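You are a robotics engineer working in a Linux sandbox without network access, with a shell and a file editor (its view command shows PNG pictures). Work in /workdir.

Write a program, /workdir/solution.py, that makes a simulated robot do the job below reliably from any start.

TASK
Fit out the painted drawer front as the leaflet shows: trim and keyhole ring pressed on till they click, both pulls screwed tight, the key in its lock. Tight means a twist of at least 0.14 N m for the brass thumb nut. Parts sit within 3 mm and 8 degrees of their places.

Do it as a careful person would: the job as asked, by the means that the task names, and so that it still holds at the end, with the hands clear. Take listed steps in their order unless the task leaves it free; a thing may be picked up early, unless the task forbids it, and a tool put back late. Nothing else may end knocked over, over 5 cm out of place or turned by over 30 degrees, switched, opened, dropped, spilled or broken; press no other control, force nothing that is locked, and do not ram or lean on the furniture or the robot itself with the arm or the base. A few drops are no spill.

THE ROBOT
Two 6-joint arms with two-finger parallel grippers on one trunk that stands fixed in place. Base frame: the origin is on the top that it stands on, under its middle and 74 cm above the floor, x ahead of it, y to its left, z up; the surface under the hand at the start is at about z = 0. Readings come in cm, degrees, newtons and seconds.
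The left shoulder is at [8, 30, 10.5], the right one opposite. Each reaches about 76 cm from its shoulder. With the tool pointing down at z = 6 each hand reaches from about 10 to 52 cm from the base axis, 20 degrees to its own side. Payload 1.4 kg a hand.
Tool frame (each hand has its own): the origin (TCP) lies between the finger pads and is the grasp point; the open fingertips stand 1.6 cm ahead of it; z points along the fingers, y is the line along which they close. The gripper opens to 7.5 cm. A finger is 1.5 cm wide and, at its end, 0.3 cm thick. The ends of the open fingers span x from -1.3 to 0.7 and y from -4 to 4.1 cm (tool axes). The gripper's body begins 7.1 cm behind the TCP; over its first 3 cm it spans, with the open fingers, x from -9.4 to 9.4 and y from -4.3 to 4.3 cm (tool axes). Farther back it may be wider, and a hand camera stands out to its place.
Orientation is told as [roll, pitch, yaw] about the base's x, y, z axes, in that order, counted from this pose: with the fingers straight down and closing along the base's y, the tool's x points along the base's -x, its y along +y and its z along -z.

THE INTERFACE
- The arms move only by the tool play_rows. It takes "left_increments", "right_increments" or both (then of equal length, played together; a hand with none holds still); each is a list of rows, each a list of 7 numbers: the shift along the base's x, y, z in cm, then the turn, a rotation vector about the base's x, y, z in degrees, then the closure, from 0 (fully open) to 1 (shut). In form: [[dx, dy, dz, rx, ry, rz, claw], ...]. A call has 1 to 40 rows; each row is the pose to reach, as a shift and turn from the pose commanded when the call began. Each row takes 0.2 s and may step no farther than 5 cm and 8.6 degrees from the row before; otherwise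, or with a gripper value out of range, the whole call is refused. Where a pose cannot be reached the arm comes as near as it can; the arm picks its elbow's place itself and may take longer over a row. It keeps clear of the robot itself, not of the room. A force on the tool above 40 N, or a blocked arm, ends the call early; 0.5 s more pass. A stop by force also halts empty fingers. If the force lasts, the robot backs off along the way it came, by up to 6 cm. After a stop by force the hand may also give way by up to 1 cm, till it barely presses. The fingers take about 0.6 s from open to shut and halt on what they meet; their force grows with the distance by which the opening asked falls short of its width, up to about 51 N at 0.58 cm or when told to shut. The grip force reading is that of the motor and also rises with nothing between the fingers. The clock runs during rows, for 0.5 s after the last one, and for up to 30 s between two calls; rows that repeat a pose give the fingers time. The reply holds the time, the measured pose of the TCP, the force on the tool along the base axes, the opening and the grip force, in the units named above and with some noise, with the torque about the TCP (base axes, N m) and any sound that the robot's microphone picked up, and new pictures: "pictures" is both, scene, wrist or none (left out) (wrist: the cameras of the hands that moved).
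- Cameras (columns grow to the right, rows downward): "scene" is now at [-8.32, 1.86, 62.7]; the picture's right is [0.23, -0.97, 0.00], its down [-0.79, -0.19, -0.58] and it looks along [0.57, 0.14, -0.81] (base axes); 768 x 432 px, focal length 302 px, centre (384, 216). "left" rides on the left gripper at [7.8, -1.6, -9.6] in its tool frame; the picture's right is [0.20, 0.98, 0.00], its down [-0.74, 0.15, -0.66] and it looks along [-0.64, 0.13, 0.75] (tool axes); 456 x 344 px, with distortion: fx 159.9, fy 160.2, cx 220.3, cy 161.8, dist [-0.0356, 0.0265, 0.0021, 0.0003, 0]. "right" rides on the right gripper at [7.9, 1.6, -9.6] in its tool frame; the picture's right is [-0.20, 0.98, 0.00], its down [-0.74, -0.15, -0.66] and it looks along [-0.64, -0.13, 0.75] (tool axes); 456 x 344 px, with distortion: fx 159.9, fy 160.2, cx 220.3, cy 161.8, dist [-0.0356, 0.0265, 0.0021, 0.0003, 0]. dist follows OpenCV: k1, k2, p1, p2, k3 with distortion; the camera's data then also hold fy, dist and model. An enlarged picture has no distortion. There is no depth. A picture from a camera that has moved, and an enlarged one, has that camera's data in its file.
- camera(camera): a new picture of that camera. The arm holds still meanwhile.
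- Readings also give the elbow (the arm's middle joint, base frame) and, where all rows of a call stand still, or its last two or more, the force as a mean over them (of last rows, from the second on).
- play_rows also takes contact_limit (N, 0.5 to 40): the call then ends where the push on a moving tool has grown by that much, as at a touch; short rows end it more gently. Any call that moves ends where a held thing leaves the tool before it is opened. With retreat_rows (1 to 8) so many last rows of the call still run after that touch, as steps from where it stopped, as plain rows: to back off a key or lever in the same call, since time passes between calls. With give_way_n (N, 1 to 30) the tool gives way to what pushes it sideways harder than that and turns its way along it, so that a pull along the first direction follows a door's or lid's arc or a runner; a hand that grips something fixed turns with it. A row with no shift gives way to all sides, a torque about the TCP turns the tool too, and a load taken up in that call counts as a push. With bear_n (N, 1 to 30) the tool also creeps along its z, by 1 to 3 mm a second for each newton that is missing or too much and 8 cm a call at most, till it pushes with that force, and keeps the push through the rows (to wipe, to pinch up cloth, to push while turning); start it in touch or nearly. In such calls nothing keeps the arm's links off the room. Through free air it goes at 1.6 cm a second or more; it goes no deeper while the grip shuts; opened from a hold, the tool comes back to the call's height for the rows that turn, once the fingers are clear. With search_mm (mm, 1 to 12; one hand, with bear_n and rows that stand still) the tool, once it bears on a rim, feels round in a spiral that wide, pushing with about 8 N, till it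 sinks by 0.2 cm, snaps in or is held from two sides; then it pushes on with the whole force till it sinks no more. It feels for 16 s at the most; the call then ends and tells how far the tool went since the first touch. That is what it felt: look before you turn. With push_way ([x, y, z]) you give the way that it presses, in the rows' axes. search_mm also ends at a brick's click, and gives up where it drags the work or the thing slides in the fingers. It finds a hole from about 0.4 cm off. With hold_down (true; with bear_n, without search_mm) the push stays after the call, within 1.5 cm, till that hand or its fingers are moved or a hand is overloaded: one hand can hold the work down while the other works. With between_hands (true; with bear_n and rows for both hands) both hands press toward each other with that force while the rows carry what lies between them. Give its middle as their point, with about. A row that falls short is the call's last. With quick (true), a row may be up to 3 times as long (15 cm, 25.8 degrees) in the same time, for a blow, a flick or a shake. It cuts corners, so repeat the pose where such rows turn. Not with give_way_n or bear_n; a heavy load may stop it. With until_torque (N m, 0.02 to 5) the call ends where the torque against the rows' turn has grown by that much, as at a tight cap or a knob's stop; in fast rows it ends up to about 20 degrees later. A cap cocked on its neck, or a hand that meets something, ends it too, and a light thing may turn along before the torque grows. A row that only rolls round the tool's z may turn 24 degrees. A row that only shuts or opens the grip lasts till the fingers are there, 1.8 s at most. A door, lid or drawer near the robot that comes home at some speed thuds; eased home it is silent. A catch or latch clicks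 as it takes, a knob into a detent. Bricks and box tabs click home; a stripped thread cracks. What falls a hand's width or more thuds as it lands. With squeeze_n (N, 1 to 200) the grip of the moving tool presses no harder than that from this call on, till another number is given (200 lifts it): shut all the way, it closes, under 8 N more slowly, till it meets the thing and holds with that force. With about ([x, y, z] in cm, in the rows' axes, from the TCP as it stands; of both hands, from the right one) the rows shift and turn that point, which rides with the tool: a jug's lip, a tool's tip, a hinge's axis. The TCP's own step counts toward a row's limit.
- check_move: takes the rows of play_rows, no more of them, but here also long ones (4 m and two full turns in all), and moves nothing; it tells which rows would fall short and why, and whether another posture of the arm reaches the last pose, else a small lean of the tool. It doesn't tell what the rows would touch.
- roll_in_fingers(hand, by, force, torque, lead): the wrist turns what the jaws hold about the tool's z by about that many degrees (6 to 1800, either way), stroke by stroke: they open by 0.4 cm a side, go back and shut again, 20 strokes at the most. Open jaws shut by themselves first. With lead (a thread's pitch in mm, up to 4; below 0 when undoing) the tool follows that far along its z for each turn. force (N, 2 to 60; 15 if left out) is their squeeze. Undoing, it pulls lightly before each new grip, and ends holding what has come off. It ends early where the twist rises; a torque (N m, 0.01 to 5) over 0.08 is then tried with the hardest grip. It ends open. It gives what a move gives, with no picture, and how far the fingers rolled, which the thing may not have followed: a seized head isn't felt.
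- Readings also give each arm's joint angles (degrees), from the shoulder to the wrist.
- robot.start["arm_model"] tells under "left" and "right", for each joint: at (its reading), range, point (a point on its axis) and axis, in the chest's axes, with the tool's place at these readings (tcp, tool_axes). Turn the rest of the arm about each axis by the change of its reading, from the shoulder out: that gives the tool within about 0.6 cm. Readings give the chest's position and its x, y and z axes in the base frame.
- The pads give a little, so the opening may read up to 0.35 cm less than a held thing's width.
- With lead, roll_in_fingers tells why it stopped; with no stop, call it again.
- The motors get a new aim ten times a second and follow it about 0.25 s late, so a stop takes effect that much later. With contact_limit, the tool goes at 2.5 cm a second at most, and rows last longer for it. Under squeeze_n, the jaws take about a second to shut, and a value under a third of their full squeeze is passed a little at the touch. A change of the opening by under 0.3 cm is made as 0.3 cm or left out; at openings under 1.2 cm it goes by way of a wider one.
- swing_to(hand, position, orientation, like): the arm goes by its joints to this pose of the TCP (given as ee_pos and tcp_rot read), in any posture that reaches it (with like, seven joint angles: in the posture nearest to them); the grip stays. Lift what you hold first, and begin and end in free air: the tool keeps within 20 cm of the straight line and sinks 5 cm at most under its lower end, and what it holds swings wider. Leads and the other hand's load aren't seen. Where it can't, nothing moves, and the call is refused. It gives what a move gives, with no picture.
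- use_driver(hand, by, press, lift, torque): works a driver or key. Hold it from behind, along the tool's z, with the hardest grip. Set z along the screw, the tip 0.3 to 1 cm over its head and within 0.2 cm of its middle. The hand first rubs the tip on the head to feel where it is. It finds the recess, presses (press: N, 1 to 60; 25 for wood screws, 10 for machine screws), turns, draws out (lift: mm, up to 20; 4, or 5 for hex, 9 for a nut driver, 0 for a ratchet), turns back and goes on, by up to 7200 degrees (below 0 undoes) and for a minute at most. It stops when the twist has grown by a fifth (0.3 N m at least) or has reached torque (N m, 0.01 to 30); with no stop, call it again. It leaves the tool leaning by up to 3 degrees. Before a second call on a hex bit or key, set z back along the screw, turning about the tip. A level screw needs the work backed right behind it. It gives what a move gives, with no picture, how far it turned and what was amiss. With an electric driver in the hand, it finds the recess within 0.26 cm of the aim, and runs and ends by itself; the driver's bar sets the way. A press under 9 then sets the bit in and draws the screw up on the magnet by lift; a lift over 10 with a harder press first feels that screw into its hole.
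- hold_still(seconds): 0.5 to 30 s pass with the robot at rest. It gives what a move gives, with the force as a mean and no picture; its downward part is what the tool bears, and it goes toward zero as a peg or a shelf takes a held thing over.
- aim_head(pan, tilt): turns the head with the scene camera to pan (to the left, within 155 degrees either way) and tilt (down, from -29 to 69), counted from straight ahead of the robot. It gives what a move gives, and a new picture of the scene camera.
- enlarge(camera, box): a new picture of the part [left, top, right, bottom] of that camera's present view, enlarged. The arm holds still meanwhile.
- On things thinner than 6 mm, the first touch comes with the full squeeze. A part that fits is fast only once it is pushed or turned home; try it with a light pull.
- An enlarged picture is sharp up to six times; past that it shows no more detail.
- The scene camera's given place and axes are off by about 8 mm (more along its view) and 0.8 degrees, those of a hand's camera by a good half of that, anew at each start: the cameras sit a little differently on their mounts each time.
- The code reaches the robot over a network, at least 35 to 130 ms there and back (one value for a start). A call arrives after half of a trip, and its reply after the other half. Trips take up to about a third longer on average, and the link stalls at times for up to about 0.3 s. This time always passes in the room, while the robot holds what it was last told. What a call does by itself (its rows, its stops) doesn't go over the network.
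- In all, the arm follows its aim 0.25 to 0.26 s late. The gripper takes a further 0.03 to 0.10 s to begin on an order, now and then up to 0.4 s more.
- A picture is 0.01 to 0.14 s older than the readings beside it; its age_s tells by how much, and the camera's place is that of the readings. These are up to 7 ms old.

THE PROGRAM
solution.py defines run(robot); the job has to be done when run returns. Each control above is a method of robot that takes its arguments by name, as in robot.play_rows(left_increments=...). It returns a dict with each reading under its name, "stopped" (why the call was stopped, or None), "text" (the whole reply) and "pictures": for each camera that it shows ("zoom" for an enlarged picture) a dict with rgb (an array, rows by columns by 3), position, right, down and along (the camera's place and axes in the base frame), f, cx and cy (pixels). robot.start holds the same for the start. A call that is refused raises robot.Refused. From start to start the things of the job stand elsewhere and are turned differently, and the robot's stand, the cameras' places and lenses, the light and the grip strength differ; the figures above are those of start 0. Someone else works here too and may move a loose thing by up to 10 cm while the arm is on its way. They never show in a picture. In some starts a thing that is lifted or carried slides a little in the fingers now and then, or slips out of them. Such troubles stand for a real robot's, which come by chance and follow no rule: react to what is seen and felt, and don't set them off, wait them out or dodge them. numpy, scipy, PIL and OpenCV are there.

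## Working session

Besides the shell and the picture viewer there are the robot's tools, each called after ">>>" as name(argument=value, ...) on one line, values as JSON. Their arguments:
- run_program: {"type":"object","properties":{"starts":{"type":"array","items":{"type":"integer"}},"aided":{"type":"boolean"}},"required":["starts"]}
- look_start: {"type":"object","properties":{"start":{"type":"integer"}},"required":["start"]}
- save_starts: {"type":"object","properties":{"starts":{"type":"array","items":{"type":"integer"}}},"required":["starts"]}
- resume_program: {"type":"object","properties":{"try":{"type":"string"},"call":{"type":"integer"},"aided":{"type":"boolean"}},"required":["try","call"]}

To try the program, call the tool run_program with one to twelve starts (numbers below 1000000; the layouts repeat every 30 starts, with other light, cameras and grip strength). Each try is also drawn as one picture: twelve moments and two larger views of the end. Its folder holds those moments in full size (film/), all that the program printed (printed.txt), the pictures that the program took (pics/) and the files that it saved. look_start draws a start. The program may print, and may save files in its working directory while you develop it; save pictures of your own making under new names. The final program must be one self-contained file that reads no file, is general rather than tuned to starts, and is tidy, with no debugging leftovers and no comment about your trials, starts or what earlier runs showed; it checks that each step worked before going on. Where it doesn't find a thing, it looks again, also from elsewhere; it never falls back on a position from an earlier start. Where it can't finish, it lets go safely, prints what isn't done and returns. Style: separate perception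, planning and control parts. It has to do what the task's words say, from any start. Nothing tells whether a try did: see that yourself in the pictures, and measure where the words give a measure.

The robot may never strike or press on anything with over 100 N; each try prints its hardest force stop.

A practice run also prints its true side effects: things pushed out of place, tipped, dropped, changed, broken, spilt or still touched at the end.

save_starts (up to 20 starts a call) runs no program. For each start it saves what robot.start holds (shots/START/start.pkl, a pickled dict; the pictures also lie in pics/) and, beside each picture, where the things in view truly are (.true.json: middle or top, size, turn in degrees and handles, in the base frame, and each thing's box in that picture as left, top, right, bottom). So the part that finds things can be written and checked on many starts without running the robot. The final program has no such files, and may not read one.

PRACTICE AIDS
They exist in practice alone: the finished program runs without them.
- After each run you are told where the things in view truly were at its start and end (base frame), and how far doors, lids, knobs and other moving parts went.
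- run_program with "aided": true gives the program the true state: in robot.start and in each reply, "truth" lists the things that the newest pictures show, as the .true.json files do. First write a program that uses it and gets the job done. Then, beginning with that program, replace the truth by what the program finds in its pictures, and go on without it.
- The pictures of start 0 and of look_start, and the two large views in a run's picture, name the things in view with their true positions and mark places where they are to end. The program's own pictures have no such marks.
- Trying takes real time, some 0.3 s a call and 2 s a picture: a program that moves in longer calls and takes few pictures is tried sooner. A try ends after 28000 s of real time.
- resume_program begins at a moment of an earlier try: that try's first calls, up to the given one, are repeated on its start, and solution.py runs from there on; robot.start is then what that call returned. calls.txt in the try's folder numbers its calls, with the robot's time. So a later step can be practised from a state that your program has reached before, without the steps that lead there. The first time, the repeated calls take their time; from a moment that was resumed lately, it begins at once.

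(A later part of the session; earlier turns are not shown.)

```bash
cd /workdir && cat src/p00_head.py src/p10_geometry.py src/p20_shapes.py src/p25_kit.py src/p27_parts.py
```

```text
"""Fits out a painted drawer front with two arms, in the order of its leaflet.

Lengths are in cm, angles in degrees, forces in newtons. A pose is a 4 x 4 matrix.
"""
import itertools
from dataclasses import dataclass, field

import cv2
import numpy as np
from scipy.spatial.transform import Rotation


# ======================================================================================
# Geometry
# ======================================================================================

X_AXIS, Y_AXIS, Z_AXIS = np.eye(3)
FINGERS_DOWN = np.diag([-1.0, 1.0, -1.0])


def unit(vector):
    vector = np.asarray(vector, float)
    return vector / max(np.linalg.norm(vector), 1e-12)


def rotation(vector):
    """The rotation matrix of a rotation vector."""
    return cv2.Rodrigues(np.radians(np.asarray(vector, float)))[0]


def rotation_vector(matrix):
    return np.degrees(Rotation.from_matrix(matrix).as_rotvec())


def make_pose(axes=np.eye(3), position=(0, 0, 0)):
    pose = np.eye(4)
    pose[:3, :3], pose[:3, 3] = axes, position
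    return pose


def flat_pose(x, y, z, yaw=0.0):
    return make_pose(rotation(yaw * Z_AXIS), (x, y, z))


def inverse(pose):
    return make_pose(pose[:3, :3].T, -pose[:3, :3].T @ pose[:3, 3])


def apply(pose, points):
    return np.asarray(points, float) @ pose[:3, :3].T + pose[:3, 3]


def nudged(pose, step):
    """The pose shifted by step[:3] and turned about its own origin by step[3:] (outer axes)."""
    return make_pose(rotation(step[3:]) @ pose[:3, :3], pose[:3, 3] + step[:3])


def shifted(pose, shift):
    return make_pose(pose[:3, :3], pose[:3, 3] + shift)


def raised(pose, height):
    return shifted(pose, height * Z_AXIS)


def step_between(start, end):
    """The step for which nudged(start, step) is end."""
    return np.r_[end[:3, 3] - start[:3, 3], rotation_vector(end[:3, :3] @ start[:3, :3].T)]


def yaw_of(pose):
    return np.degrees(np.arctan2(pose[1, 0], pose[0, 0]))


def tilt_of(pose):
    return np.degrees(np.arccos(np.clip(pose[2, 2], -1, 1)))


def turn_onto(source, target):
    """The smallest rotation that takes one direction into another."""
    axis = np.cross(source, target)
    return rotation(unit(axis) * np.degrees(np.arctan2(np.linalg.norm(axis), source @ target)))



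def carried_to(lever):
    """The matrix that turns a body's small step at one point into its step at a point a lever away."""
    matrix = np.eye(6)
    matrix[:3, 3:] = np.radians(np.cross(np.eye(3), lever)).T
    return matrix

# ======================================================================================
# Models: shapes made of flat faces and convex solids
# ======================================================================================

@dataclass
class Piece:
    """A flat polygon (with a normal) or a convex solid (without one) of a single material."""
    points: np.ndarray
    material: str
    normal: np.ndarray = None
    level: float = 0.0
    weight: float = 1.0


def circle(radius, centre=(0, 0), count=40):
    angle = np.linspace(0, 2 * np.pi, count, endpoint=False)
    return np.c_[np.cos(angle), np.sin(angle)] * radius + centre


def rectangle(half_x, half_y, centre=(0, 0)):
    return np.array([[1, 1], [-1, 1], [-1, -1], [1, -1]]) * [half_x, half_y] + centre


def at_height(outline, z):
    return np.c_[outline, np.full(len(outline), z)]


def face(outline, z, material, up=1, weight=1.0):
    return [Piece(at_height(outline, z), material, up * Z_AXIS, z, weight)]


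def lathe(profile, material, centre=(0, 0), count=40, weight=1.0):
    """The convex solid of revolution through the (radius, z) pairs of the profile."""
    points = np.vstack([at_height(circle(r, centre, count), z) for r, z in profile])
    return [Piece(points, material, None, points[:, 2].mean(), weight)]


def bead(radius, z, half_height, material, centre=(0, 0)):
    angles = np.radians([-50, -25, 0, 25, 50, 75])
    return lathe(zip(radius * np.cos(angles), z + half_height * np.sin(angles)), material, centre, 16)


def prism(outline, low, high, top, side, bottom=None, weight=1.0):
    outline = np.asarray(outline, float)
    if cv2.contourArea(outline.astype(np.float32), True) < 0:
        outline = outline[::-1]
    pieces = face(outline, low, bottom or top, -1, weight)
    for a, b in zip(outline, np.roll(outline, -1, axis=0)):
        corners = np.array([[*a, low], [*b, low], [*b, high], [*a, high]])
        pieces.append(Piece(corners, side, unit([b[1] - a[1], a[0] - b[0], 0]), (low + high) / 2, weight))
    return pieces + face(outline, high, top, 1, weight)


def tube(path, material, count=16):
    """Cones along a path of (x, y, z, radius) nodes."""
    pieces = []
    for a, b in zip(np.array(path[:-1]), np.array(path[1:])):
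        axes = turn_onto(Z_AXIS, unit(b[:3] - a[:3]))
        points = np.vstack([at_height(circle(node[3], count=count), 0) @ axes.T + node[:3] for node in (a, b)])
        pieces.append(Piece(points, material, None, points[:, 2].mean()))
    return pieces


def moved(pieces, pose):
    return [Piece(apply(pose, p.points), p.material, None if p.normal is None else pose[:3, :3] @ p.normal,
                  p.level + pose[2, 3], p.weight) for p in pieces]


class Shape:
    """A list of pieces, stacked along the shape's z axis."""

    def __init__(self, pieces):
        self.pieces = pieces
        self.points = np.vstack([p.points for p in pieces])
        self.ends = np.cumsum([0] + [len(p.points) for p in pieces])
        self.middles = np.array([p.points.mean(axis=0) for p in pieces])
        self.normals = np.array([np.zeros(3) if p.normal is None else p.normal for p in pieces])
        self.levels = np.array([p.level for p in pieces])
        self.low, self.high = self.points.min(axis=0), self.points.max(axis=0)
        self.corners = np.array(list(itertools.product(*zip(self.low, self.high))))

    def painting_order(self, eye):
        """The pieces that face the eye, the hindmost first."""
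        offset = eye - self.middles
        facing = (offset * self.normals).sum(axis=1) >= 0
        depth = np.abs(eye[2] - self.levels) + 1e-6 * np.linalg.norm(offset, axis=1) * ~self.normals[:, 2].astype(bool)
        return [i for i in np.argsort(-np.round(depth, 7), kind="stable") if facing[i]]



# ======================================================================================
# Models: the kit, its parts and the gripper
# The kit frame has its origin on the middle of the board's top, x away from the robot, y to its left.
# ======================================================================================

SHEET_LEVEL, TABLE_LEVEL = -2.0, -3.4
SHEET_OUTLINE = rectangle(16.44, 41.93, (5.78, 0))
SIGNS = (1, -1)
LONG_SEAT_X, SHORT_SEAT_Y = 7.1, 22.1
STUD_X, STUD_YS, STUD_HEIGHT = 1.6, (10.3, 16.7), 1.75
BARREL, BARREL_HEIGHT = (0.4, 0.0), 0.8
PEG_HEIGHT = 0.69
LEAF_SEAT = (0.555, 4.42)
LEAF_PEGS = ((1.3, 4.7), (-1.1, 3.8))
LEAF_OUTLINE = np.c_[
    [3.59, 2.12, 1.89, 0.81, 0.30, -0.59, -1.20, -1.90, -2.41, -3.19,
     -3.49, -2.27, -1.32, -0.80, 0.18, 0.81, 1.49, 2.11, 2.50, 3.00],
    [1.72, 1.54, 2.11, 1.65, 2.12, 1.45, 1.71, 0.85, 0.92, -0.14,
     -1.35, -2.04, -1.65, -2.12, -1.46, -1.72, -0.86, -0.91, 0.04, 0.25]]
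PLATE_QUARTER = np.array([(1.4, 0.6), (1.7, 1.42), (1.2, 2.2), (1.68, 3.12), (1.19, 4.0), (1.29, 4.71), (0.58, 5.42)])
PLATE_THICKNESS, EYE_THICKNESS, EYE_SPACING = 0.5, 0.6, 3.2
KEY_BOW, KEY_HOLDER = 4.6, (20.3, -38.5)


def peg(centre):
    return (lathe([(0.3, 0), (0.3, PEG_HEIGHT - 0.11)], "peg", centre, 20)
            + lathe([(0.3, PEG_HEIGHT - 0.11), (0.2, PEG_HEIGHT)], "peg_top", centre, 20))


def board_pieces():
    outline = rectangle(8.95, 23.94)
    pieces = prism(outline, SHEET_LEVEL, 0, "paint", "paint_side", weight=0)[:-1] + face(outline, 0, "paint", weight=0.3)
    pegs = []
    for s in SIGNS:
        pieces += face(rectangle(0.63, 19.73, (s * LONG_SEAT_X, 0)), 0, "bare")
        pieces += face(rectangle(4.73, 0.63, (0, s * SHORT_SEAT_Y)), 0, "bare")
        pieces += face((0.87 * LEAF_OUTLINE + [0.5, 4.445]) * [1, s], 0, "bare")
        pegs += [(x, s * y) for x, y in LEAF_PEGS]
        for t in SIGNS:
            pieces += face(circle(1.405, (s * LONG_SEAT_X, t * SHORT_SEAT_Y)), 0, "bare")
            pegs += [(s * LONG_SEAT_X, t * SHORT_SEAT_Y), (s * LONG_SEAT_X, t * 15), (s * 3, t * SHORT_SEAT_Y)]
        for y in STUD_YS:
            pieces += lathe([(0.3, 0), (0.3, STUD_HEIGHT - 0.23), (0.2, STUD_HEIGHT)], "steel", (STUD_X, s * y), 20)
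    pieces += [piece for centre in pegs for piece in peg(centre)]
    pieces += lathe([(0.584, 0), (0.584, BARREL_HEIGHT)], "barrel", BARREL)
    pieces += face(circle(0.584, BARREL), BARREL_HEIGHT, "bright_steel") + face(circle(0.29, BARREL), BARREL_HEIGHT, "hole")
    return pieces


def block(half_x, half_y, centre, height, weight=0.0):
    return prism(rectangle(half_x, half_y, centre), SHEET_LEVEL, SHEET_LEVEL + height, "block", "block_side", weight=weight)


def sheet_pieces():
    """The plywood sheet with the jig round the board and the rests of the pulls and the key."""
    pieces = prism(SHEET_OUTLINE, TABLE_LEVEL, SHEET_LEVEL, "sheet", "ply_edge", weight=0)[:-1]
    pieces += face(SHEET_OUTLINE, SHEET_LEVEL, "sheet", weight=0.5)
    for s in SIGNS:
        pieces += block(0.8, 4.29, (1.1, s * 33.5), 0.45, 0.3)
        for t in SIGNS:
            pieces += block(0.6, 2.5, (s * 9.6, t * 21.5), 1.0) + block(2.5, 0.6, (s * 6.5, t * 24.6), 1.0)
            pieces += block(2.08, 0.29, (-7.2, s * 34.5 + t * 2.2), 0.8)
    return pieces + block(1.4, 1.4, KEY_HOLDER, 2.0, 0.5)


def moulding_pieces(length):
    pieces = prism(rectangle(0.785, length / 2 - 0.02), 0, 1.03, "walnut", "walnut_side")
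    for y in np.linspace(-1, 1, length) * (length / 2 - 0.595):
        pieces += bead(0.437, 1.14, 0.22, "gold", (0, y))
    return pieces


def disc(radius, height, side, end):
    return face(circle(radius), 0, end, -1) + lathe([(radius, 0), (radius, height)], side) + face(circle(radius), height, end)


def washer(radius, bore, height, side, end):
    return disc(radius, height, side, end) + face(circle(bore), height, "bore") + face(circle(bore), 0, "bore", -1)


def rosette_pieces():
    pieces = disc(1.69, 1.07, "walnut_side", "walnut") + bead(0.48, 1.24, 0.24, "orange")
    return pieces + [piece for centre in circle(0.983, count=8) for piece in bead(0.368, 1.24, 0.18, "gold", centre)]


def leaf_pieces(side):
    return prism(LEAF_OUTLINE * [1, side], 0, 1.11, "teal", "teal_side")


def plate_pieces():
    half = np.vstack([[(1.89, 0)], PLATE_QUARTER, [(0, 6)], PLATE_QUARTER[::-1] * [-1, 1]])
    pieces = prism(np.vstack([half, -half]), 0, 0.47, "brass_face", "brass")
    for s in SIGNS:
        hole = circle(0.355, (0, s * EYE_SPACING))
        pieces += face(hole, 0.47, "bore") + face(hole, 0, "bore", -1)
    boss = lathe([(0.9, 0.47), (0.9, 1.15), (0.5, 1.4)], "brass_face")[0]
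    return pieces + [Piece(boss.points * [1, 1.6, 1], boss.material, None, boss.level, 0)]


def bail_pieces():
    arm = np.array([(-0.7, 3.2, 0.3, 0.27), (-1.57, 3.29, 0.3, 0.28), (-2.71, 3.61, 0.3, 0.37), (-3.8, 3.1, 0.3, 0.465),
                    (-4.16, 1.95, 0.3, 0.385), (-4.3, 1.16, 0.3, 0.385)])
    knuckle = lathe([(0.46, -1.17), (0.77, -0.68), (0.77, 0.68), (0.46, 1.17)], "brass")
    pieces = moved(knuckle, make_pose(rotation(90 * X_AXIS), (-4.3, 0, 0.3)))
    for s in SIGNS:
        eye = washer(0.85, 0.36, EYE_THICKNESS, "brass", "brass_face")
        pieces += tube(arm * [1, s, 1, 1], "brass") + moved(eye, flat_pose(0, s * EYE_SPACING, 0))
    return pieces


def nut_pieces():
    return (lathe([(1.135, 0.12), (1.135, 1.025)], "brass")
            + lathe([(0.795, 1.6), (0.605, 2.085)], "bore") + lathe([(0.605, 2.085), (0.12, 2.4)], "brass_face"))


def key_pieces():
    bow = washer(1.2, 0.6, 0.46, "key", "key_face")
    bow = moved(bow, make_pose(rotation(90 * Y_AXIS), (-0.23, 0, KEY_BOW)))
    return lathe([(0.236, 0), (0.236, KEY_BOW - 1.2)], "key") + bow


BOARD, SHEET = Shape(board_pieces()), Shape(sheet_pieces())

OPEN_GAP, FINGERTIP = 7.5, 1.45
FINGER_TIP = [(0.62, 0, 1.38), (0.57, 0.294, 1.38), (-0.51, 0, 1.385), (-0.51, 0.294, 1.385)]
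FINGER_WAIST = [(-0.03, 0, -1.33), (0.61, 0.769, -1.34), (-1.77, 0, -0.04), (-1.77, 0.615, -0.04)]
FINGER_ROOT = [(-0.73, 0.271, -4.94), (0.665, 2.458, -5.41), (-5.39, 0.271, -3.92), (-5.39, 1.966, -3.92)]


def box_points(low, high):
    return np.array(list(itertools.product(*zip(low, high))), float)


def finger_pieces(gap):
    return [Piece((np.array(points) + [0, gap / 2, 0]) * [1, s, 1], "finger")
            for s in SIGNS for points in (FINGER_TIP + FINGER_WAIST, FINGER_WAIST + FINGER_ROOT)]


def gripper_shape(gap):
    """The fingers, whose edges count, and the carriages and housing, which only hide things."""
    reach = gap / 2 + 2.7
    boxes = [((-6.2, -reach, -7.5), (0.7, reach, -5.6)), ((-8, -5.2, -13), (0, 5.2, -7))]
    return Shape(finger_pieces(gap) + [Piece(box_points(*box), "finger", None, -8, 0) for box in boxes])


@dataclass(eq=False)
class Kind:
    """A kind of part. Its frame has its origin under it and z up, as it sits on the board."""
    name: str
    shape: Shape
    seats: list          # its places on the board
    entry: float         # the height of its origin at which it first meets its peg, stud or barrel
    symmetry: int        # how many turns about z leave it looking the same
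    grip_points: list    # where the middle of the pads may go, the best first
    grip_yaws: list      # the tool's turn about z; at 0 the fingers close along y
    width: float         # between the pads
    floor: float = 0.25  # the fingertips stay above this


@dataclass(eq=False)
class Part:
    kind: Kind
    pose: np.ndarray
    seated: bool = False


def along_y(z, *places):
    return [(0, y, z) for y in places]


ANY_YAW = list(range(0, 360, 15))
ACROSS_X = [90, -90]
PULL_Y = sum(STUD_YS) / 2
LONG_MOULDING = Kind("long moulding", Shape(moulding_pieces(40)), [flat_pose(s * LONG_SEAT_X, 0, 0) for s in SIGNS],
                     PEG_HEIGHT, 2, along_y(0.65, 0, 2, -2, 4, -4), ACROSS_X, 1.56)
SHORT_MOULDING = Kind("short moulding", Shape(moulding_pieces(10)), [flat_pose(0, s * SHORT_SEAT_Y, 0, 90) for s in SIGNS],
                      PEG_HEIGHT, 2, along_y(0.65, 0, 1.5, -1.5, 3, -3), ACROSS_X, 1.56)
ROSETTE = Kind("rosette", Shape(rosette_pieces()),
               [flat_pose(s * LONG_SEAT_X, t * SHORT_SEAT_Y, 0) for s in SIGNS for t in SIGNS],
               PEG_HEIGHT, 8, along_y(0.65, 0), ANY_YAW, 3.38)
LEAVES = [Kind(name, Shape(leaf_pieces(s)), [flat_pose(LEAF_SEAT[0], s * LEAF_SEAT[1], 0)], PEG_HEIGHT, 1,
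               along_y(0.65, 0), [s * 22, s * 22 + 180], 3.7) for name, s in (("left leaf", 1), ("right leaf", -1))]
RING = Kind("keyhole ring", Shape(washer(1.3, 0.62, 0.9, "brass", "brass_face")), [flat_pose(*BARREL, 0)], BARREL_HEIGHT, 24, along_y(0.6, 0), ANY_YAW, 2.58)
PLATE = Kind("back plate", Shape(plate_pieces()), [flat_pose(STUD_X, s * PULL_Y, 0) for s in SIGNS], STUD_HEIGHT, 2,
             along_y(0.2, 0), ACROSS_X, 3.8, -0.3)
BAIL = Kind("bail", Shape(bail_pieces()), [flat_pose(STUD_X, s * PULL_Y, PLATE_THICKNESS) for s in SIGNS], STUD_HEIGHT, 1,
            [(-4.3, 0, 0.3)], ACROSS_X, 1.54, -0.15)
NUT = Kind("thumb nut", Shape(nut_pieces()),
           [flat_pose(STUD_X, s * y, PLATE_THICKNESS + EYE_THICKNESS) for s in SIGNS for y in STUD_YS], STUD_HEIGHT, 24,
           along_y(0.6, 0), ANY_YAW, 2.16, 0.2)
KEY = Kind("key", Shape(key_pieces()), [flat_pose(*BARREL, -1.2)], BARREL_HEIGHT, 2, along_y(KEY_BOW, 0), ACROSS_X, 0.45)
```

```bash
cd /workdir && cat src/p30_vision.py src/p50_kinematics.py src/p55_errors.py
```

```text
# ======================================================================================
# Perception: fitting the models to pictures
# ======================================================================================

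COLOURS = {
    "table": (80, 74, 68), "sheet": (175, 160, 130), "ply_edge": (110, 95, 65), "block": (180, 148, 98),
    "block_side": (135, 105, 65), "paint": (210, 120, 42), "paint_side": (115, 55, 28),
    "bare": (172, 142, 92), "peg": (125, 95, 58), "peg_top": (190, 152, 102), "steel": (150, 146, 140),
    "barrel": (150, 85, 35), "bright_steel": (185, 185, 185), "hole": (25, 18, 12),
    "walnut": (88, 62, 48), "walnut_side": (55, 36, 28), "gold": (215, 158, 48), "orange": (215, 100, 35),
    "teal": (45, 128, 112), "teal_side": (28, 85, 72), "brass": (140, 100, 32), "brass_face": (150, 110, 36),
    "bore": (85, 60, 22), "key": (125, 118, 105), "key_face": (125, 112, 90), "finger": (45, 44, 42),
}
MATERIALS = list(COLOURS)
SHINY = ("brass", "brass_face", "bore", "steel", "key", "key_face", "barrel")
GROUNDS = ("table", "sheet", "block", "paint", "bare")
MIRROR_TINTS = {"brass": (0.25, 0.75, -0.2)}
NEAR_PLANE = 0.5


def tones(rgb):
    """Two hue measures and a brightness; their differences hardly depend on the light."""
    logs = np.log(np.asarray(rgb, np.float32) + 8)
    red, green, blue = logs[..., 0], logs[..., 1], logs[..., 2]
    return np.stack([red - green, (red + green) / 2 - blue, 0.15 * red + 0.25 * green + 0.1 * blue], axis=-1)


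def contrast(inner, outer):
    """The change of tones across an edge; zero where shine makes it unsure. Brass walls mirror the ground."""
    if inner in MIRROR_TINTS and outer in GROUNDS:
        return -np.array(MIRROR_TINTS[inner])
    change = tones(COLOURS[outer]) - tones(COLOURS[inner])
    return 0 * change if np.linalg.norm(change) < 0.45 and (inner in SHINY or outer in SHINY) else change


CONTRASTS = np.array([[contrast(inner, outer) for outer in MATERIALS] for inner in MATERIALS])


class View:
    """A picture without distortion, and the pose of its camera."""

    def __init__(self, rgb, focal, centre, pose):
        self.rgb, self.focal, self.centre, self.pose = rgb, focal, np.asarray(centre, float), pose
        self.size = np.array(rgb.shape[1::-1])
        self.smooth = cv2.GaussianBlur(rgb.astype(np.float32), (0, 0), 0.7)

    def pixels(self, in_camera):
        return self.centre + self.focal * in_camera[..., :2] / np.maximum(in_camera[..., 2:], 1e-3)

    def project(self, points):
        return self.pixels(apply(inverse(self.pose), points))

    def rays(self, pixels):
        slopes = (np.asarray(pixels, float) - self.centre) / self.focal
        return np.concatenate([slopes, np.ones_like(slopes[..., :1])], axis=-1) @ self.pose[:3, :3].T

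    def on_level(self, pixels, z):
        """Where the rays through the pixels meet the level z."""
        rays = self.rays(pixels)
        return self.pose[:3, 3] + rays * (z - self.pose[2, 3]) / np.minimum(rays[..., 2:], -1e-3)

    def inside(self, pixels, margin=0):
        return np.all((pixels >= margin) & (pixels < self.size - margin), axis=-1)

    def sample(self, pixels, image=None):
        grid = (pixels - 0.5).astype(np.float32)
        return cv2.remap(self.smooth if image is None else image, grid[..., 0], grid[..., 1], cv2.INTER_LINEAR,
                         borderMode=cv2.BORDER_REPLICATE)

    def limits(self):
        """Planes (normal, offset) in the camera's frame that bound what it shows, with a small margin."""
        low, high = (-20 - self.centre) / self.focal, (self.size + 20 - self.centre) / self.focal
        return np.array([[0, 0, 1, -NEAR_PLANE], [1, 0, -low[0], 0], [0, 1, -low[1], 0],
                         [-1, 0, high[0], 0], [0, -1, high[1], 0]])


def clip_polygon(points, planes):
    for plane in planes:
        side = points @ plane[:3] + plane[3]
        if len(points) == 0 or side.min() >= 0:
            continue
        after, side_after = np.roll(points, -1, axis=0), np.roll(side, -1)
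        crosses = (side >= 0) != (side_after >= 0)
        share = side / np.where(crosses, side - side_after, 1)
        both = np.stack([points, points + share[:, None] * (after - points)], axis=1)
        points = both[np.c_[side >= 0, crosses]]
    return points


class Drawing:
    """What a view would show of some bodies, which are (shape, pose) pairs, the hindmost first."""

    def __init__(self, view, bodies, under=None):
        self.view = view
        self.ids = np.zeros(view.rgb.shape[:2], np.int32) if under is None else under.ids.copy()
        self.materials = [MATERIALS.index("table")] if under is None else list(under.materials)
        self.outlines = [self.draw(shape, pose) for shape, pose in bodies]

    def draw(self, shape, pose):
        view, planes, outlines = self.view, self.view.limits(), []
        to_camera = inverse(view.pose) @ pose
        if np.any((apply(to_camera, shape.corners) @ planes[:, :3].T + planes[:, 3]).max(axis=0) < 0):
            return outlines
        points = apply(to_camera, shape.points)
        sides = points @ planes[:, :3].T + planes[:, 3]
        hidden = (np.maximum.reduceat(sides, shape.ends[:-1]) < 0).any(axis=1)
        cut = (np.minimum.reduceat(sides, shape.ends[:-1]) < 0).any(axis=1)
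        for index in shape.painting_order(inverse(to_camera)[:3, 3]):
            if hidden[index]:
                continue
            piece, outline = shape.pieces[index], points[shape.ends[index]:shape.ends[index + 1]]
            if piece.normal is None:
                outline = outline[outline[:, 2] > NEAR_PLANE]
                outline = outline[cv2.convexHull(view.pixels(outline).astype(np.float32), returnPoints=False)[:, 0]]
            if cut[index]:
                outline = clip_polygon(outline, planes)
            if len(outline) < 3:
                continue
            pixels = view.pixels(outline)
            if cv2.contourArea(pixels.astype(np.float32), True) < 0:
                outline, pixels = outline[::-1], pixels[::-1]
            cv2.fillPoly(self.ids, [np.round((pixels - 0.5) * 16).astype(np.int32)], len(self.materials), shift=4)
            outlines.append((len(self.materials), piece.weight, outline))
            self.materials.append(MATERIALS.index(piece.material))
        return outlines

    def material_map(self):
        return np.array(self.materials)[self.ids]

    def edges(self, body, spacing):
        """Evenly spaced samples of a body's visible edges between different materials."""
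        view, outlines = self.view, [o for o in self.outlines[body] if o[1] > 0]
        if not outlines:
            return None
        starts = np.vstack([o[2] for o in outlines])
        ends = np.vstack([np.roll(o[2], -1, axis=0) for o in outlines])
        owner = np.repeat(np.arange(len(outlines)), [len(o[2]) for o in outlines])
        run = view.pixels(ends) - view.pixels(starts)
        length = np.linalg.norm(run, axis=1) + 1e-9
        total = np.cumsum(length)
        marks = np.arange(spacing / 2, total[-1], spacing)
        index = np.searchsorted(total, marks)
        share = (1 - (total[index] - marks) / length[index])[:, None]
        near, far = (1 - share) / starts[index, 2:], share / ends[index, 2:]
        points = (near * starts[index] + far * ends[index]) / (near + far)
        normals = run[index, ::-1] * [1, -1] / length[index, None]
        pixels = view.pixels(points)
        keep = view.inside(pixels, 4)
        points, normals, pixels, owner = points[keep], normals[keep], pixels[keep], owner[index][keep]
        inner, outer = (self.ids[tuple((pixels + side * normals).astype(int).T[::-1])] for side in (-1.5, 1.8))
        ids, materials = np.array([o[0] for o in outlines])[owner], np.array(self.materials)
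        keep = (inner == ids) & (outer < ids) & (materials[inner] != materials[outer])
        if not keep.any():
            return None
        return Edges(view, apply(view.pose, points[keep]), pixels[keep], normals[keep], materials[inner[keep]],
                     materials[outer[keep]], np.array([o[1] for o in outlines])[owner[keep]])


@dataclass
class Edges:
    """Edge samples of a model in one view, and how far from them the picture shows its edges."""
    view: View
    points: np.ndarray
    pixels: np.ndarray
    normals: np.ndarray
    inner: np.ndarray
    outer: np.ndarray
    weights: np.ndarray
    offsets: np.ndarray = None
    strengths: np.ndarray = None

    def search(self, reach):
        """Finds, along each normal, the nearby change of colour that suits the two materials best."""
        stride = max(0.5, reach / 14)
        steps = np.arange(-np.ceil(reach / stride) - 3, np.ceil(reach / stride) + 4) * stride
        lines = self.pixels[:, None] + steps[None, :, None] * self.normals[:, None]
        along = self.normals[:, None, ::-1] * [1, -1] * max(1.0, stride)
        colour = sum(self.view.sample(lines + side * along) for side in (-1, 0, 1)) / 3
        tone = tones(colour)
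        change = tone[:, 4:] - tone[:, :-4]
        expected = CONTRASTS[self.inner, self.outer]
        size = np.linalg.norm(expected, axis=1, keepdims=True)
        unsure = size == 0
        magnitude = np.linalg.norm(change, axis=2)
        matching = np.einsum("nsk,nk->ns", change, expected / np.maximum(size, 1e-6))
        response = np.where(unsure, magnitude, np.maximum(matching, 0) ** 2 / (magnitude + 1e-6))
        middle, rows = steps[2:-2], np.arange(len(lines))
        peaks = (response[:, 1:-1] >= response[:, :-2]) & (response[:, 1:-1] > response[:, 2:])
        best = 1 + np.argmax(peaks * response[:, 1:-1] * np.exp(-0.5 * (middle[1:-1] / (0.7 * reach)) ** 2), axis=1)
        self.strengths = peaks[rows, best - 1] * response[rows, best] / np.where(unsure, 0.3, 0.6 * size)[:, 0]
        self.offsets = middle[best] + stride * self.centre_of_change(colour, best + 2)
        self.strengths *= self.view.inside(self.pixels + self.offsets[:, None] * self.normals, 2)
        return self

    @staticmethod
    def centre_of_change(colour, index):
        """Where, counted from the index, each line of colours is half way through its change."""
        window = np.clip(index[:, None] + np.arange(-3, 4), 0, colour.shape[1] - 1)
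        local = colour[np.arange(len(colour))[:, None], window]
        slope = np.maximum(np.einsum("nsk,nk->ns", np.diff(local, axis=1), local[:, -1] - local[:, 0]), 0) ** 2
        return slope @ (np.arange(6) - 2.5) / (slope.sum(axis=1) + 1e-9)

    def trust(self):
        return self.weights * np.clip((self.strengths - 0.12) / 0.4, 0, 1)

    def linearised(self, change, origin):
        """Residuals in pixels once the body has undergone a change, and their slopes for a further step."""
        view, points = self.view, apply(change, self.points)
        in_camera = apply(inverse(view.pose), points)
        residuals = ((view.pixels(in_camera) - self.pixels) * self.normals).sum(axis=1) - self.offsets
        slope = np.c_[self.normals, -(self.normals * in_camera[:, :2]).sum(axis=1) / in_camera[:, 2]]
        slope = slope * (view.focal / in_camera[:, 2:]) @ view.pose[:3, :3].T
        return residuals, np.c_[slope, np.radians(np.cross(points - origin, slope))]


@dataclass
class Fit:
    pose: np.ndarray
    covariance: np.ndarray
    match: float = 0.0
    samples: int = 0
    edges: list = field(default_factory=list)


def spread(shift, turn, axes=np.eye(3), lever=np.zeros(3)):
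    """The covariance of a pose that may shift along and turn about the axes, about a point a lever away."""
    mixing = np.zeros((6, 6))
    mixing[:3, :3] = axes * shift
    mixing[3:, 3:] = axes * turn
    mixing[:3, 3:] = np.radians(np.cross(lever, mixing[3:, 3:].T)).T
    return mixing @ mixing.T


def fit_shape(views, shape, pose, covariance, reaches, behind=(), in_front=(), spacing=3.0, prior=None):
    """Moves a shape until its edges lie on those of the views; reaches are search widths in pixels.

    The pose is drawn toward the prior pose, or else the first pose, as firmly as the covariance says.
    """
    prior = pose if prior is None else prior
    firmness = np.linalg.inv(covariance)
    grounds = [Drawing(view, behind) for view in views]
    finest = max(view.focal for view in views)
    found = []
    for reach in reaches:
        found = []
        for view, ground in zip(views, grounds):
            edges = Drawing(view, [(shape, pose), *in_front], ground).edges(0, spacing)
            if edges is not None:
                found.append(edges.search(max(2.0, reach * view.focal / finest)))
        if not found:
            return Fit(pose, covariance)
        drawn = inverse(pose)
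        widths = np.concatenate([np.full(len(e.points), max(2.0, reach * e.view.focal / finest)) for e in found])
        trust = np.concatenate([e.trust() for e in found])
        for narrowing in (0.8, 0.6, 0.45, 0.3, 0.3):
            residuals, slopes = map(np.concatenate, zip(*(e.linearised(pose @ drawn, pose[:3, 3]) for e in found)))
            weights = trust / (1 + (residuals / (narrowing * widths)) ** 2) ** 2 / (0.45 * widths) ** 2
            normal = slopes.T @ (slopes * weights[:, None]) + firmness
            step = np.linalg.solve(normal, firmness @ step_between(pose, prior) - slopes.T @ (weights * residuals))
            pose = nudged(pose, step)
    counted = np.concatenate([e.weights for e in found])
    match = (np.minimum(2 * trust, counted) / (1 + (residuals / 1.2) ** 4)).sum() / counted.sum()
    return Fit(pose, np.linalg.inv(normal), match, len(residuals), found)



# ======================================================================================
# Planning: the arms' kinematics
# ======================================================================================

JOINTS = [0, 1, 3, 4, 5, 6]
JOINT_MARGIN = np.array([5, 5, 8, 3, 5, 4])


def signed_angle(axis, source, target):
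    """The turn about the axis that takes the source direction nearest to the target; rows broadcast."""
    sine = (np.cross(source, target) * axis).sum(axis=-1)
    cosine = (source * target).sum(axis=-1) - (source * axis).sum(axis=-1) * (target * axis).sum(axis=-1)
    return np.degrees(np.arctan2(sine, cosine))


def turned(vectors, axis, angle):
    """The vectors turned about the axis; rows broadcast."""
    angle = np.radians(np.asarray(angle))[..., None]
    along = axis * (vectors * axis).sum(axis=-1, keepdims=True)
    return along + (vectors - along) * np.cos(angle) + np.cross(axis, vectors) * np.sin(angle)


class Linkage:
    """One arm's six joints in the kit frame: a swivel, three parallel hinges, a wrist yaw and a roll."""

    def __init__(self, model, chest):
        self.rest = np.array(model["at"])[JOINTS]
        self.limits = np.array(model["range"])[JOINTS]
        self.points = apply(chest, np.array(model["point"])[JOINTS])
        self.axes = np.array([unit(axis) for axis in np.array(model["axis"])[JOINTS]]) @ chest[:3, :3].T
        self.tool = chest @ make_pose(Rotation.from_matrix(np.transpose(model["tool_axes"])).as_matrix(), model["tcp"])
        self.wrist = self.points[4] + self.axes[4] * ((self.points[5] - self.points[4]) @ self.axes[4])

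    def chain(self, angles):
        """The tool's pose, and a point on and the direction of each joint's axis."""
        link, points, axes = np.eye(4), [], []
        for point, axis, change in zip(self.points, self.axes, angles - self.rest):
            points.append(apply(link, point))
            axes.append(link[:3, :3] @ axis)
            turn = rotation(axis * change)
            link = link @ make_pose(turn, point - turn @ point)
        return link @ self.tool, np.array(points), np.array(axes)

    def pose(self, angles):
        return self.chain(angles)[0]

    def solve(self, poses):
        """The elbow-up joint angles for each pose; not a number where the arm is too short."""
        change = np.asarray(poses) @ inverse(self.tool)
        swivel, hinge, yaw, roll = self.axes[[0, 1, 4, 5]]
        foot, shoulder, elbow, cuff = self.points[:4]
        wrist = change[..., :3, :3] @ self.wrist + change[..., :3, 3] - foot
        first = signed_angle(swivel, np.cross(hinge, Z_AXIS), wrist)
        wrist, roll_now, yaw_now = (turned(v, swivel, -first) for v in (wrist, change[..., :3, :3] @ roll,
                                                                        change[..., :3, :3] @ yaw))
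        pitch = signed_angle(hinge, np.cross(hinge, roll), np.cross(hinge, roll_now))
        span = wrist + foot - turned(self.wrist - cuff, hinge, pitch) - shoulder
        upper, lower = elbow - shoulder, cuff - elbow
        lengths = np.linalg.norm([upper, lower], axis=1)
        cosine = ((span ** 2).sum(axis=-1) - lengths @ lengths) / (2 * lengths.prod())
        third = np.degrees(np.arccos(np.where(np.abs(cosine) < 1, cosine, np.nan))) - signed_angle(hinge, upper, lower)
        second = signed_angle(hinge, upper + turned(lower, hinge, third), span)
        yaw_axis = turned(yaw, hinge, pitch)
        fifth = signed_angle(yaw_axis, turned(roll, hinge, pitch), roll_now)
        sixth = signed_angle(roll_now, yaw_axis, yaw_now)
        angles = self.rest + np.stack([first, second, third, pitch - second - third, fifth, sixth], axis=-1)
        middle = self.limits.mean(axis=1)
        return (angles - middle + 180) % 360 - 180 + middle

    def slack(self, angles):
        """How many degrees the angles keep from the nearest limit; below zero where they can't be taken."""
        room = np.minimum(angles - self.limits[:, 0], self.limits[:, 1] - angles) - JOINT_MARGIN
        return np.nan_to_num(room, nan=-180).min(axis=-1)

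    def upper_arms(self, angles):
        """The shoulder and the elbow at each set of angles."""
        foot, shoulder, elbow = self.points[:3]
        change = angles - self.rest
        elbow = shoulder + turned(elbow - shoulder, self.axes[1], change[..., 1])
        return [foot + turned(point - foot, self.axes[0], change[..., 0]) for point in (shoulder, elbow)]


class ArmErrors:
    """A Kalman filter for where the tool truly is, given what the motors read.

    Its state holds the arm's footing (shift and turn), and each joint's offset, sag under its load, and play.
    """
    PLAY = np.array([0.25, 0.2, 0.2, 0.3, 0.4, 0.5])
    PLAY_TRAVEL = 25.0
    USUAL_LOADS = np.array([1, 90, 45, 10, 8, 8])
    JITTER = np.diag([0.02] * 3 + [0.06] * 3) ** 2

    def __init__(self, linkage, angles):
        self.linkage, self.angles = linkage, angles
        self.state = np.zeros(24)
        self.covariance = np.diag(np.r_[1.0, 1.0, 0.5, 0.4, 0.4, 1.0, [1.5] * 6, [1.2] * 6, self.PLAY] ** 2)

    def loads(self, angles):
        tool, points, axes = self.linkage.chain(angles)
        masses = [(2, 1.5, points[2]), (3, 1.0, points[3]), (6, 0.8, apply(tool, (-3.5, 0, -10)))]
        torques = sum(mass * (np.arange(6) < joints) * (np.cross(place - points, -Z_AXIS) * axes).sum(axis=1)
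                      for joints, mass, place in masses)
        return torques / self.USUAL_LOADS

    def footing(self):
        foot = make_pose(position=self.linkage.points[0])
        return nudged(foot, self.state[:6]) @ inverse(foot)

    def slips(self, angles):
        """By how much the joints truly stand off these readings."""
        offsets, sags, play = self.state[6:].reshape(3, 6)
        return offsets + sags * self.loads(angles) + play

    def true_pose(self, angles):
        return self.footing() @ self.linkage.pose(angles + self.slips(angles))

    def correction(self, angles):
        """The motion that takes the pose read at these angles to the true one."""
        return self.true_pose(angles) @ inverse(self.linkage.pose(angles))

    def angles_for(self, poses):
        """Roughly the angles to be read when the tool truly has each of the poses."""
        return self.linkage.solve(inverse(self.footing()) @ poses) - self.slips(self.angles)

    def reading_for(self, pose):
        """The pose to be read when the tool truly has this one."""
        reading = pose
        for _ in range(3):
            angles = self.linkage.solve(reading)
            reading = inverse(self.correction(self.angles if np.isnan(angles).any() else angles)) @ pose
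        return reading

    def follow(self, angles):
        """The play of the joints is the less known the farther they have moved."""
        kept = np.r_[np.ones(18), np.full(6, np.exp(-np.linalg.norm(angles - self.angles) / self.PLAY_TRAVEL))]
        self.angles, self.state = angles, self.state * kept
        self.covariance = self.covariance * np.outer(kept, kept) + np.diag((1 - kept ** 2) * np.tile(self.PLAY, 4) ** 2)

    def slopes(self):
        tool, points, axes = self.linkage.chain(self.angles)
        joints = np.vstack([np.radians(np.cross(axes, tool[:3, 3] - points)).T, axes.T])
        return np.hstack([carried_to(tool[:3, 3] - points[0]), joints, joints * self.loads(self.angles), joints])

    def doubt(self):
        """The covariance of the tool's pose."""
        slopes = self.slopes()
        return slopes @ self.covariance @ slopes.T + self.JITTER

    def learn(self, step, covariance):
        """Takes in a sighting that has moved the believed pose by the step and narrowed its doubt to the covariance."""
        doubt = self.doubt()
        gain = self.covariance @ self.slopes().T @ np.linalg.inv(doubt)
        self.state = self.state + gain @ step
        self.covariance = self.covariance - gain @ (doubt - covariance) @ gain.T
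```

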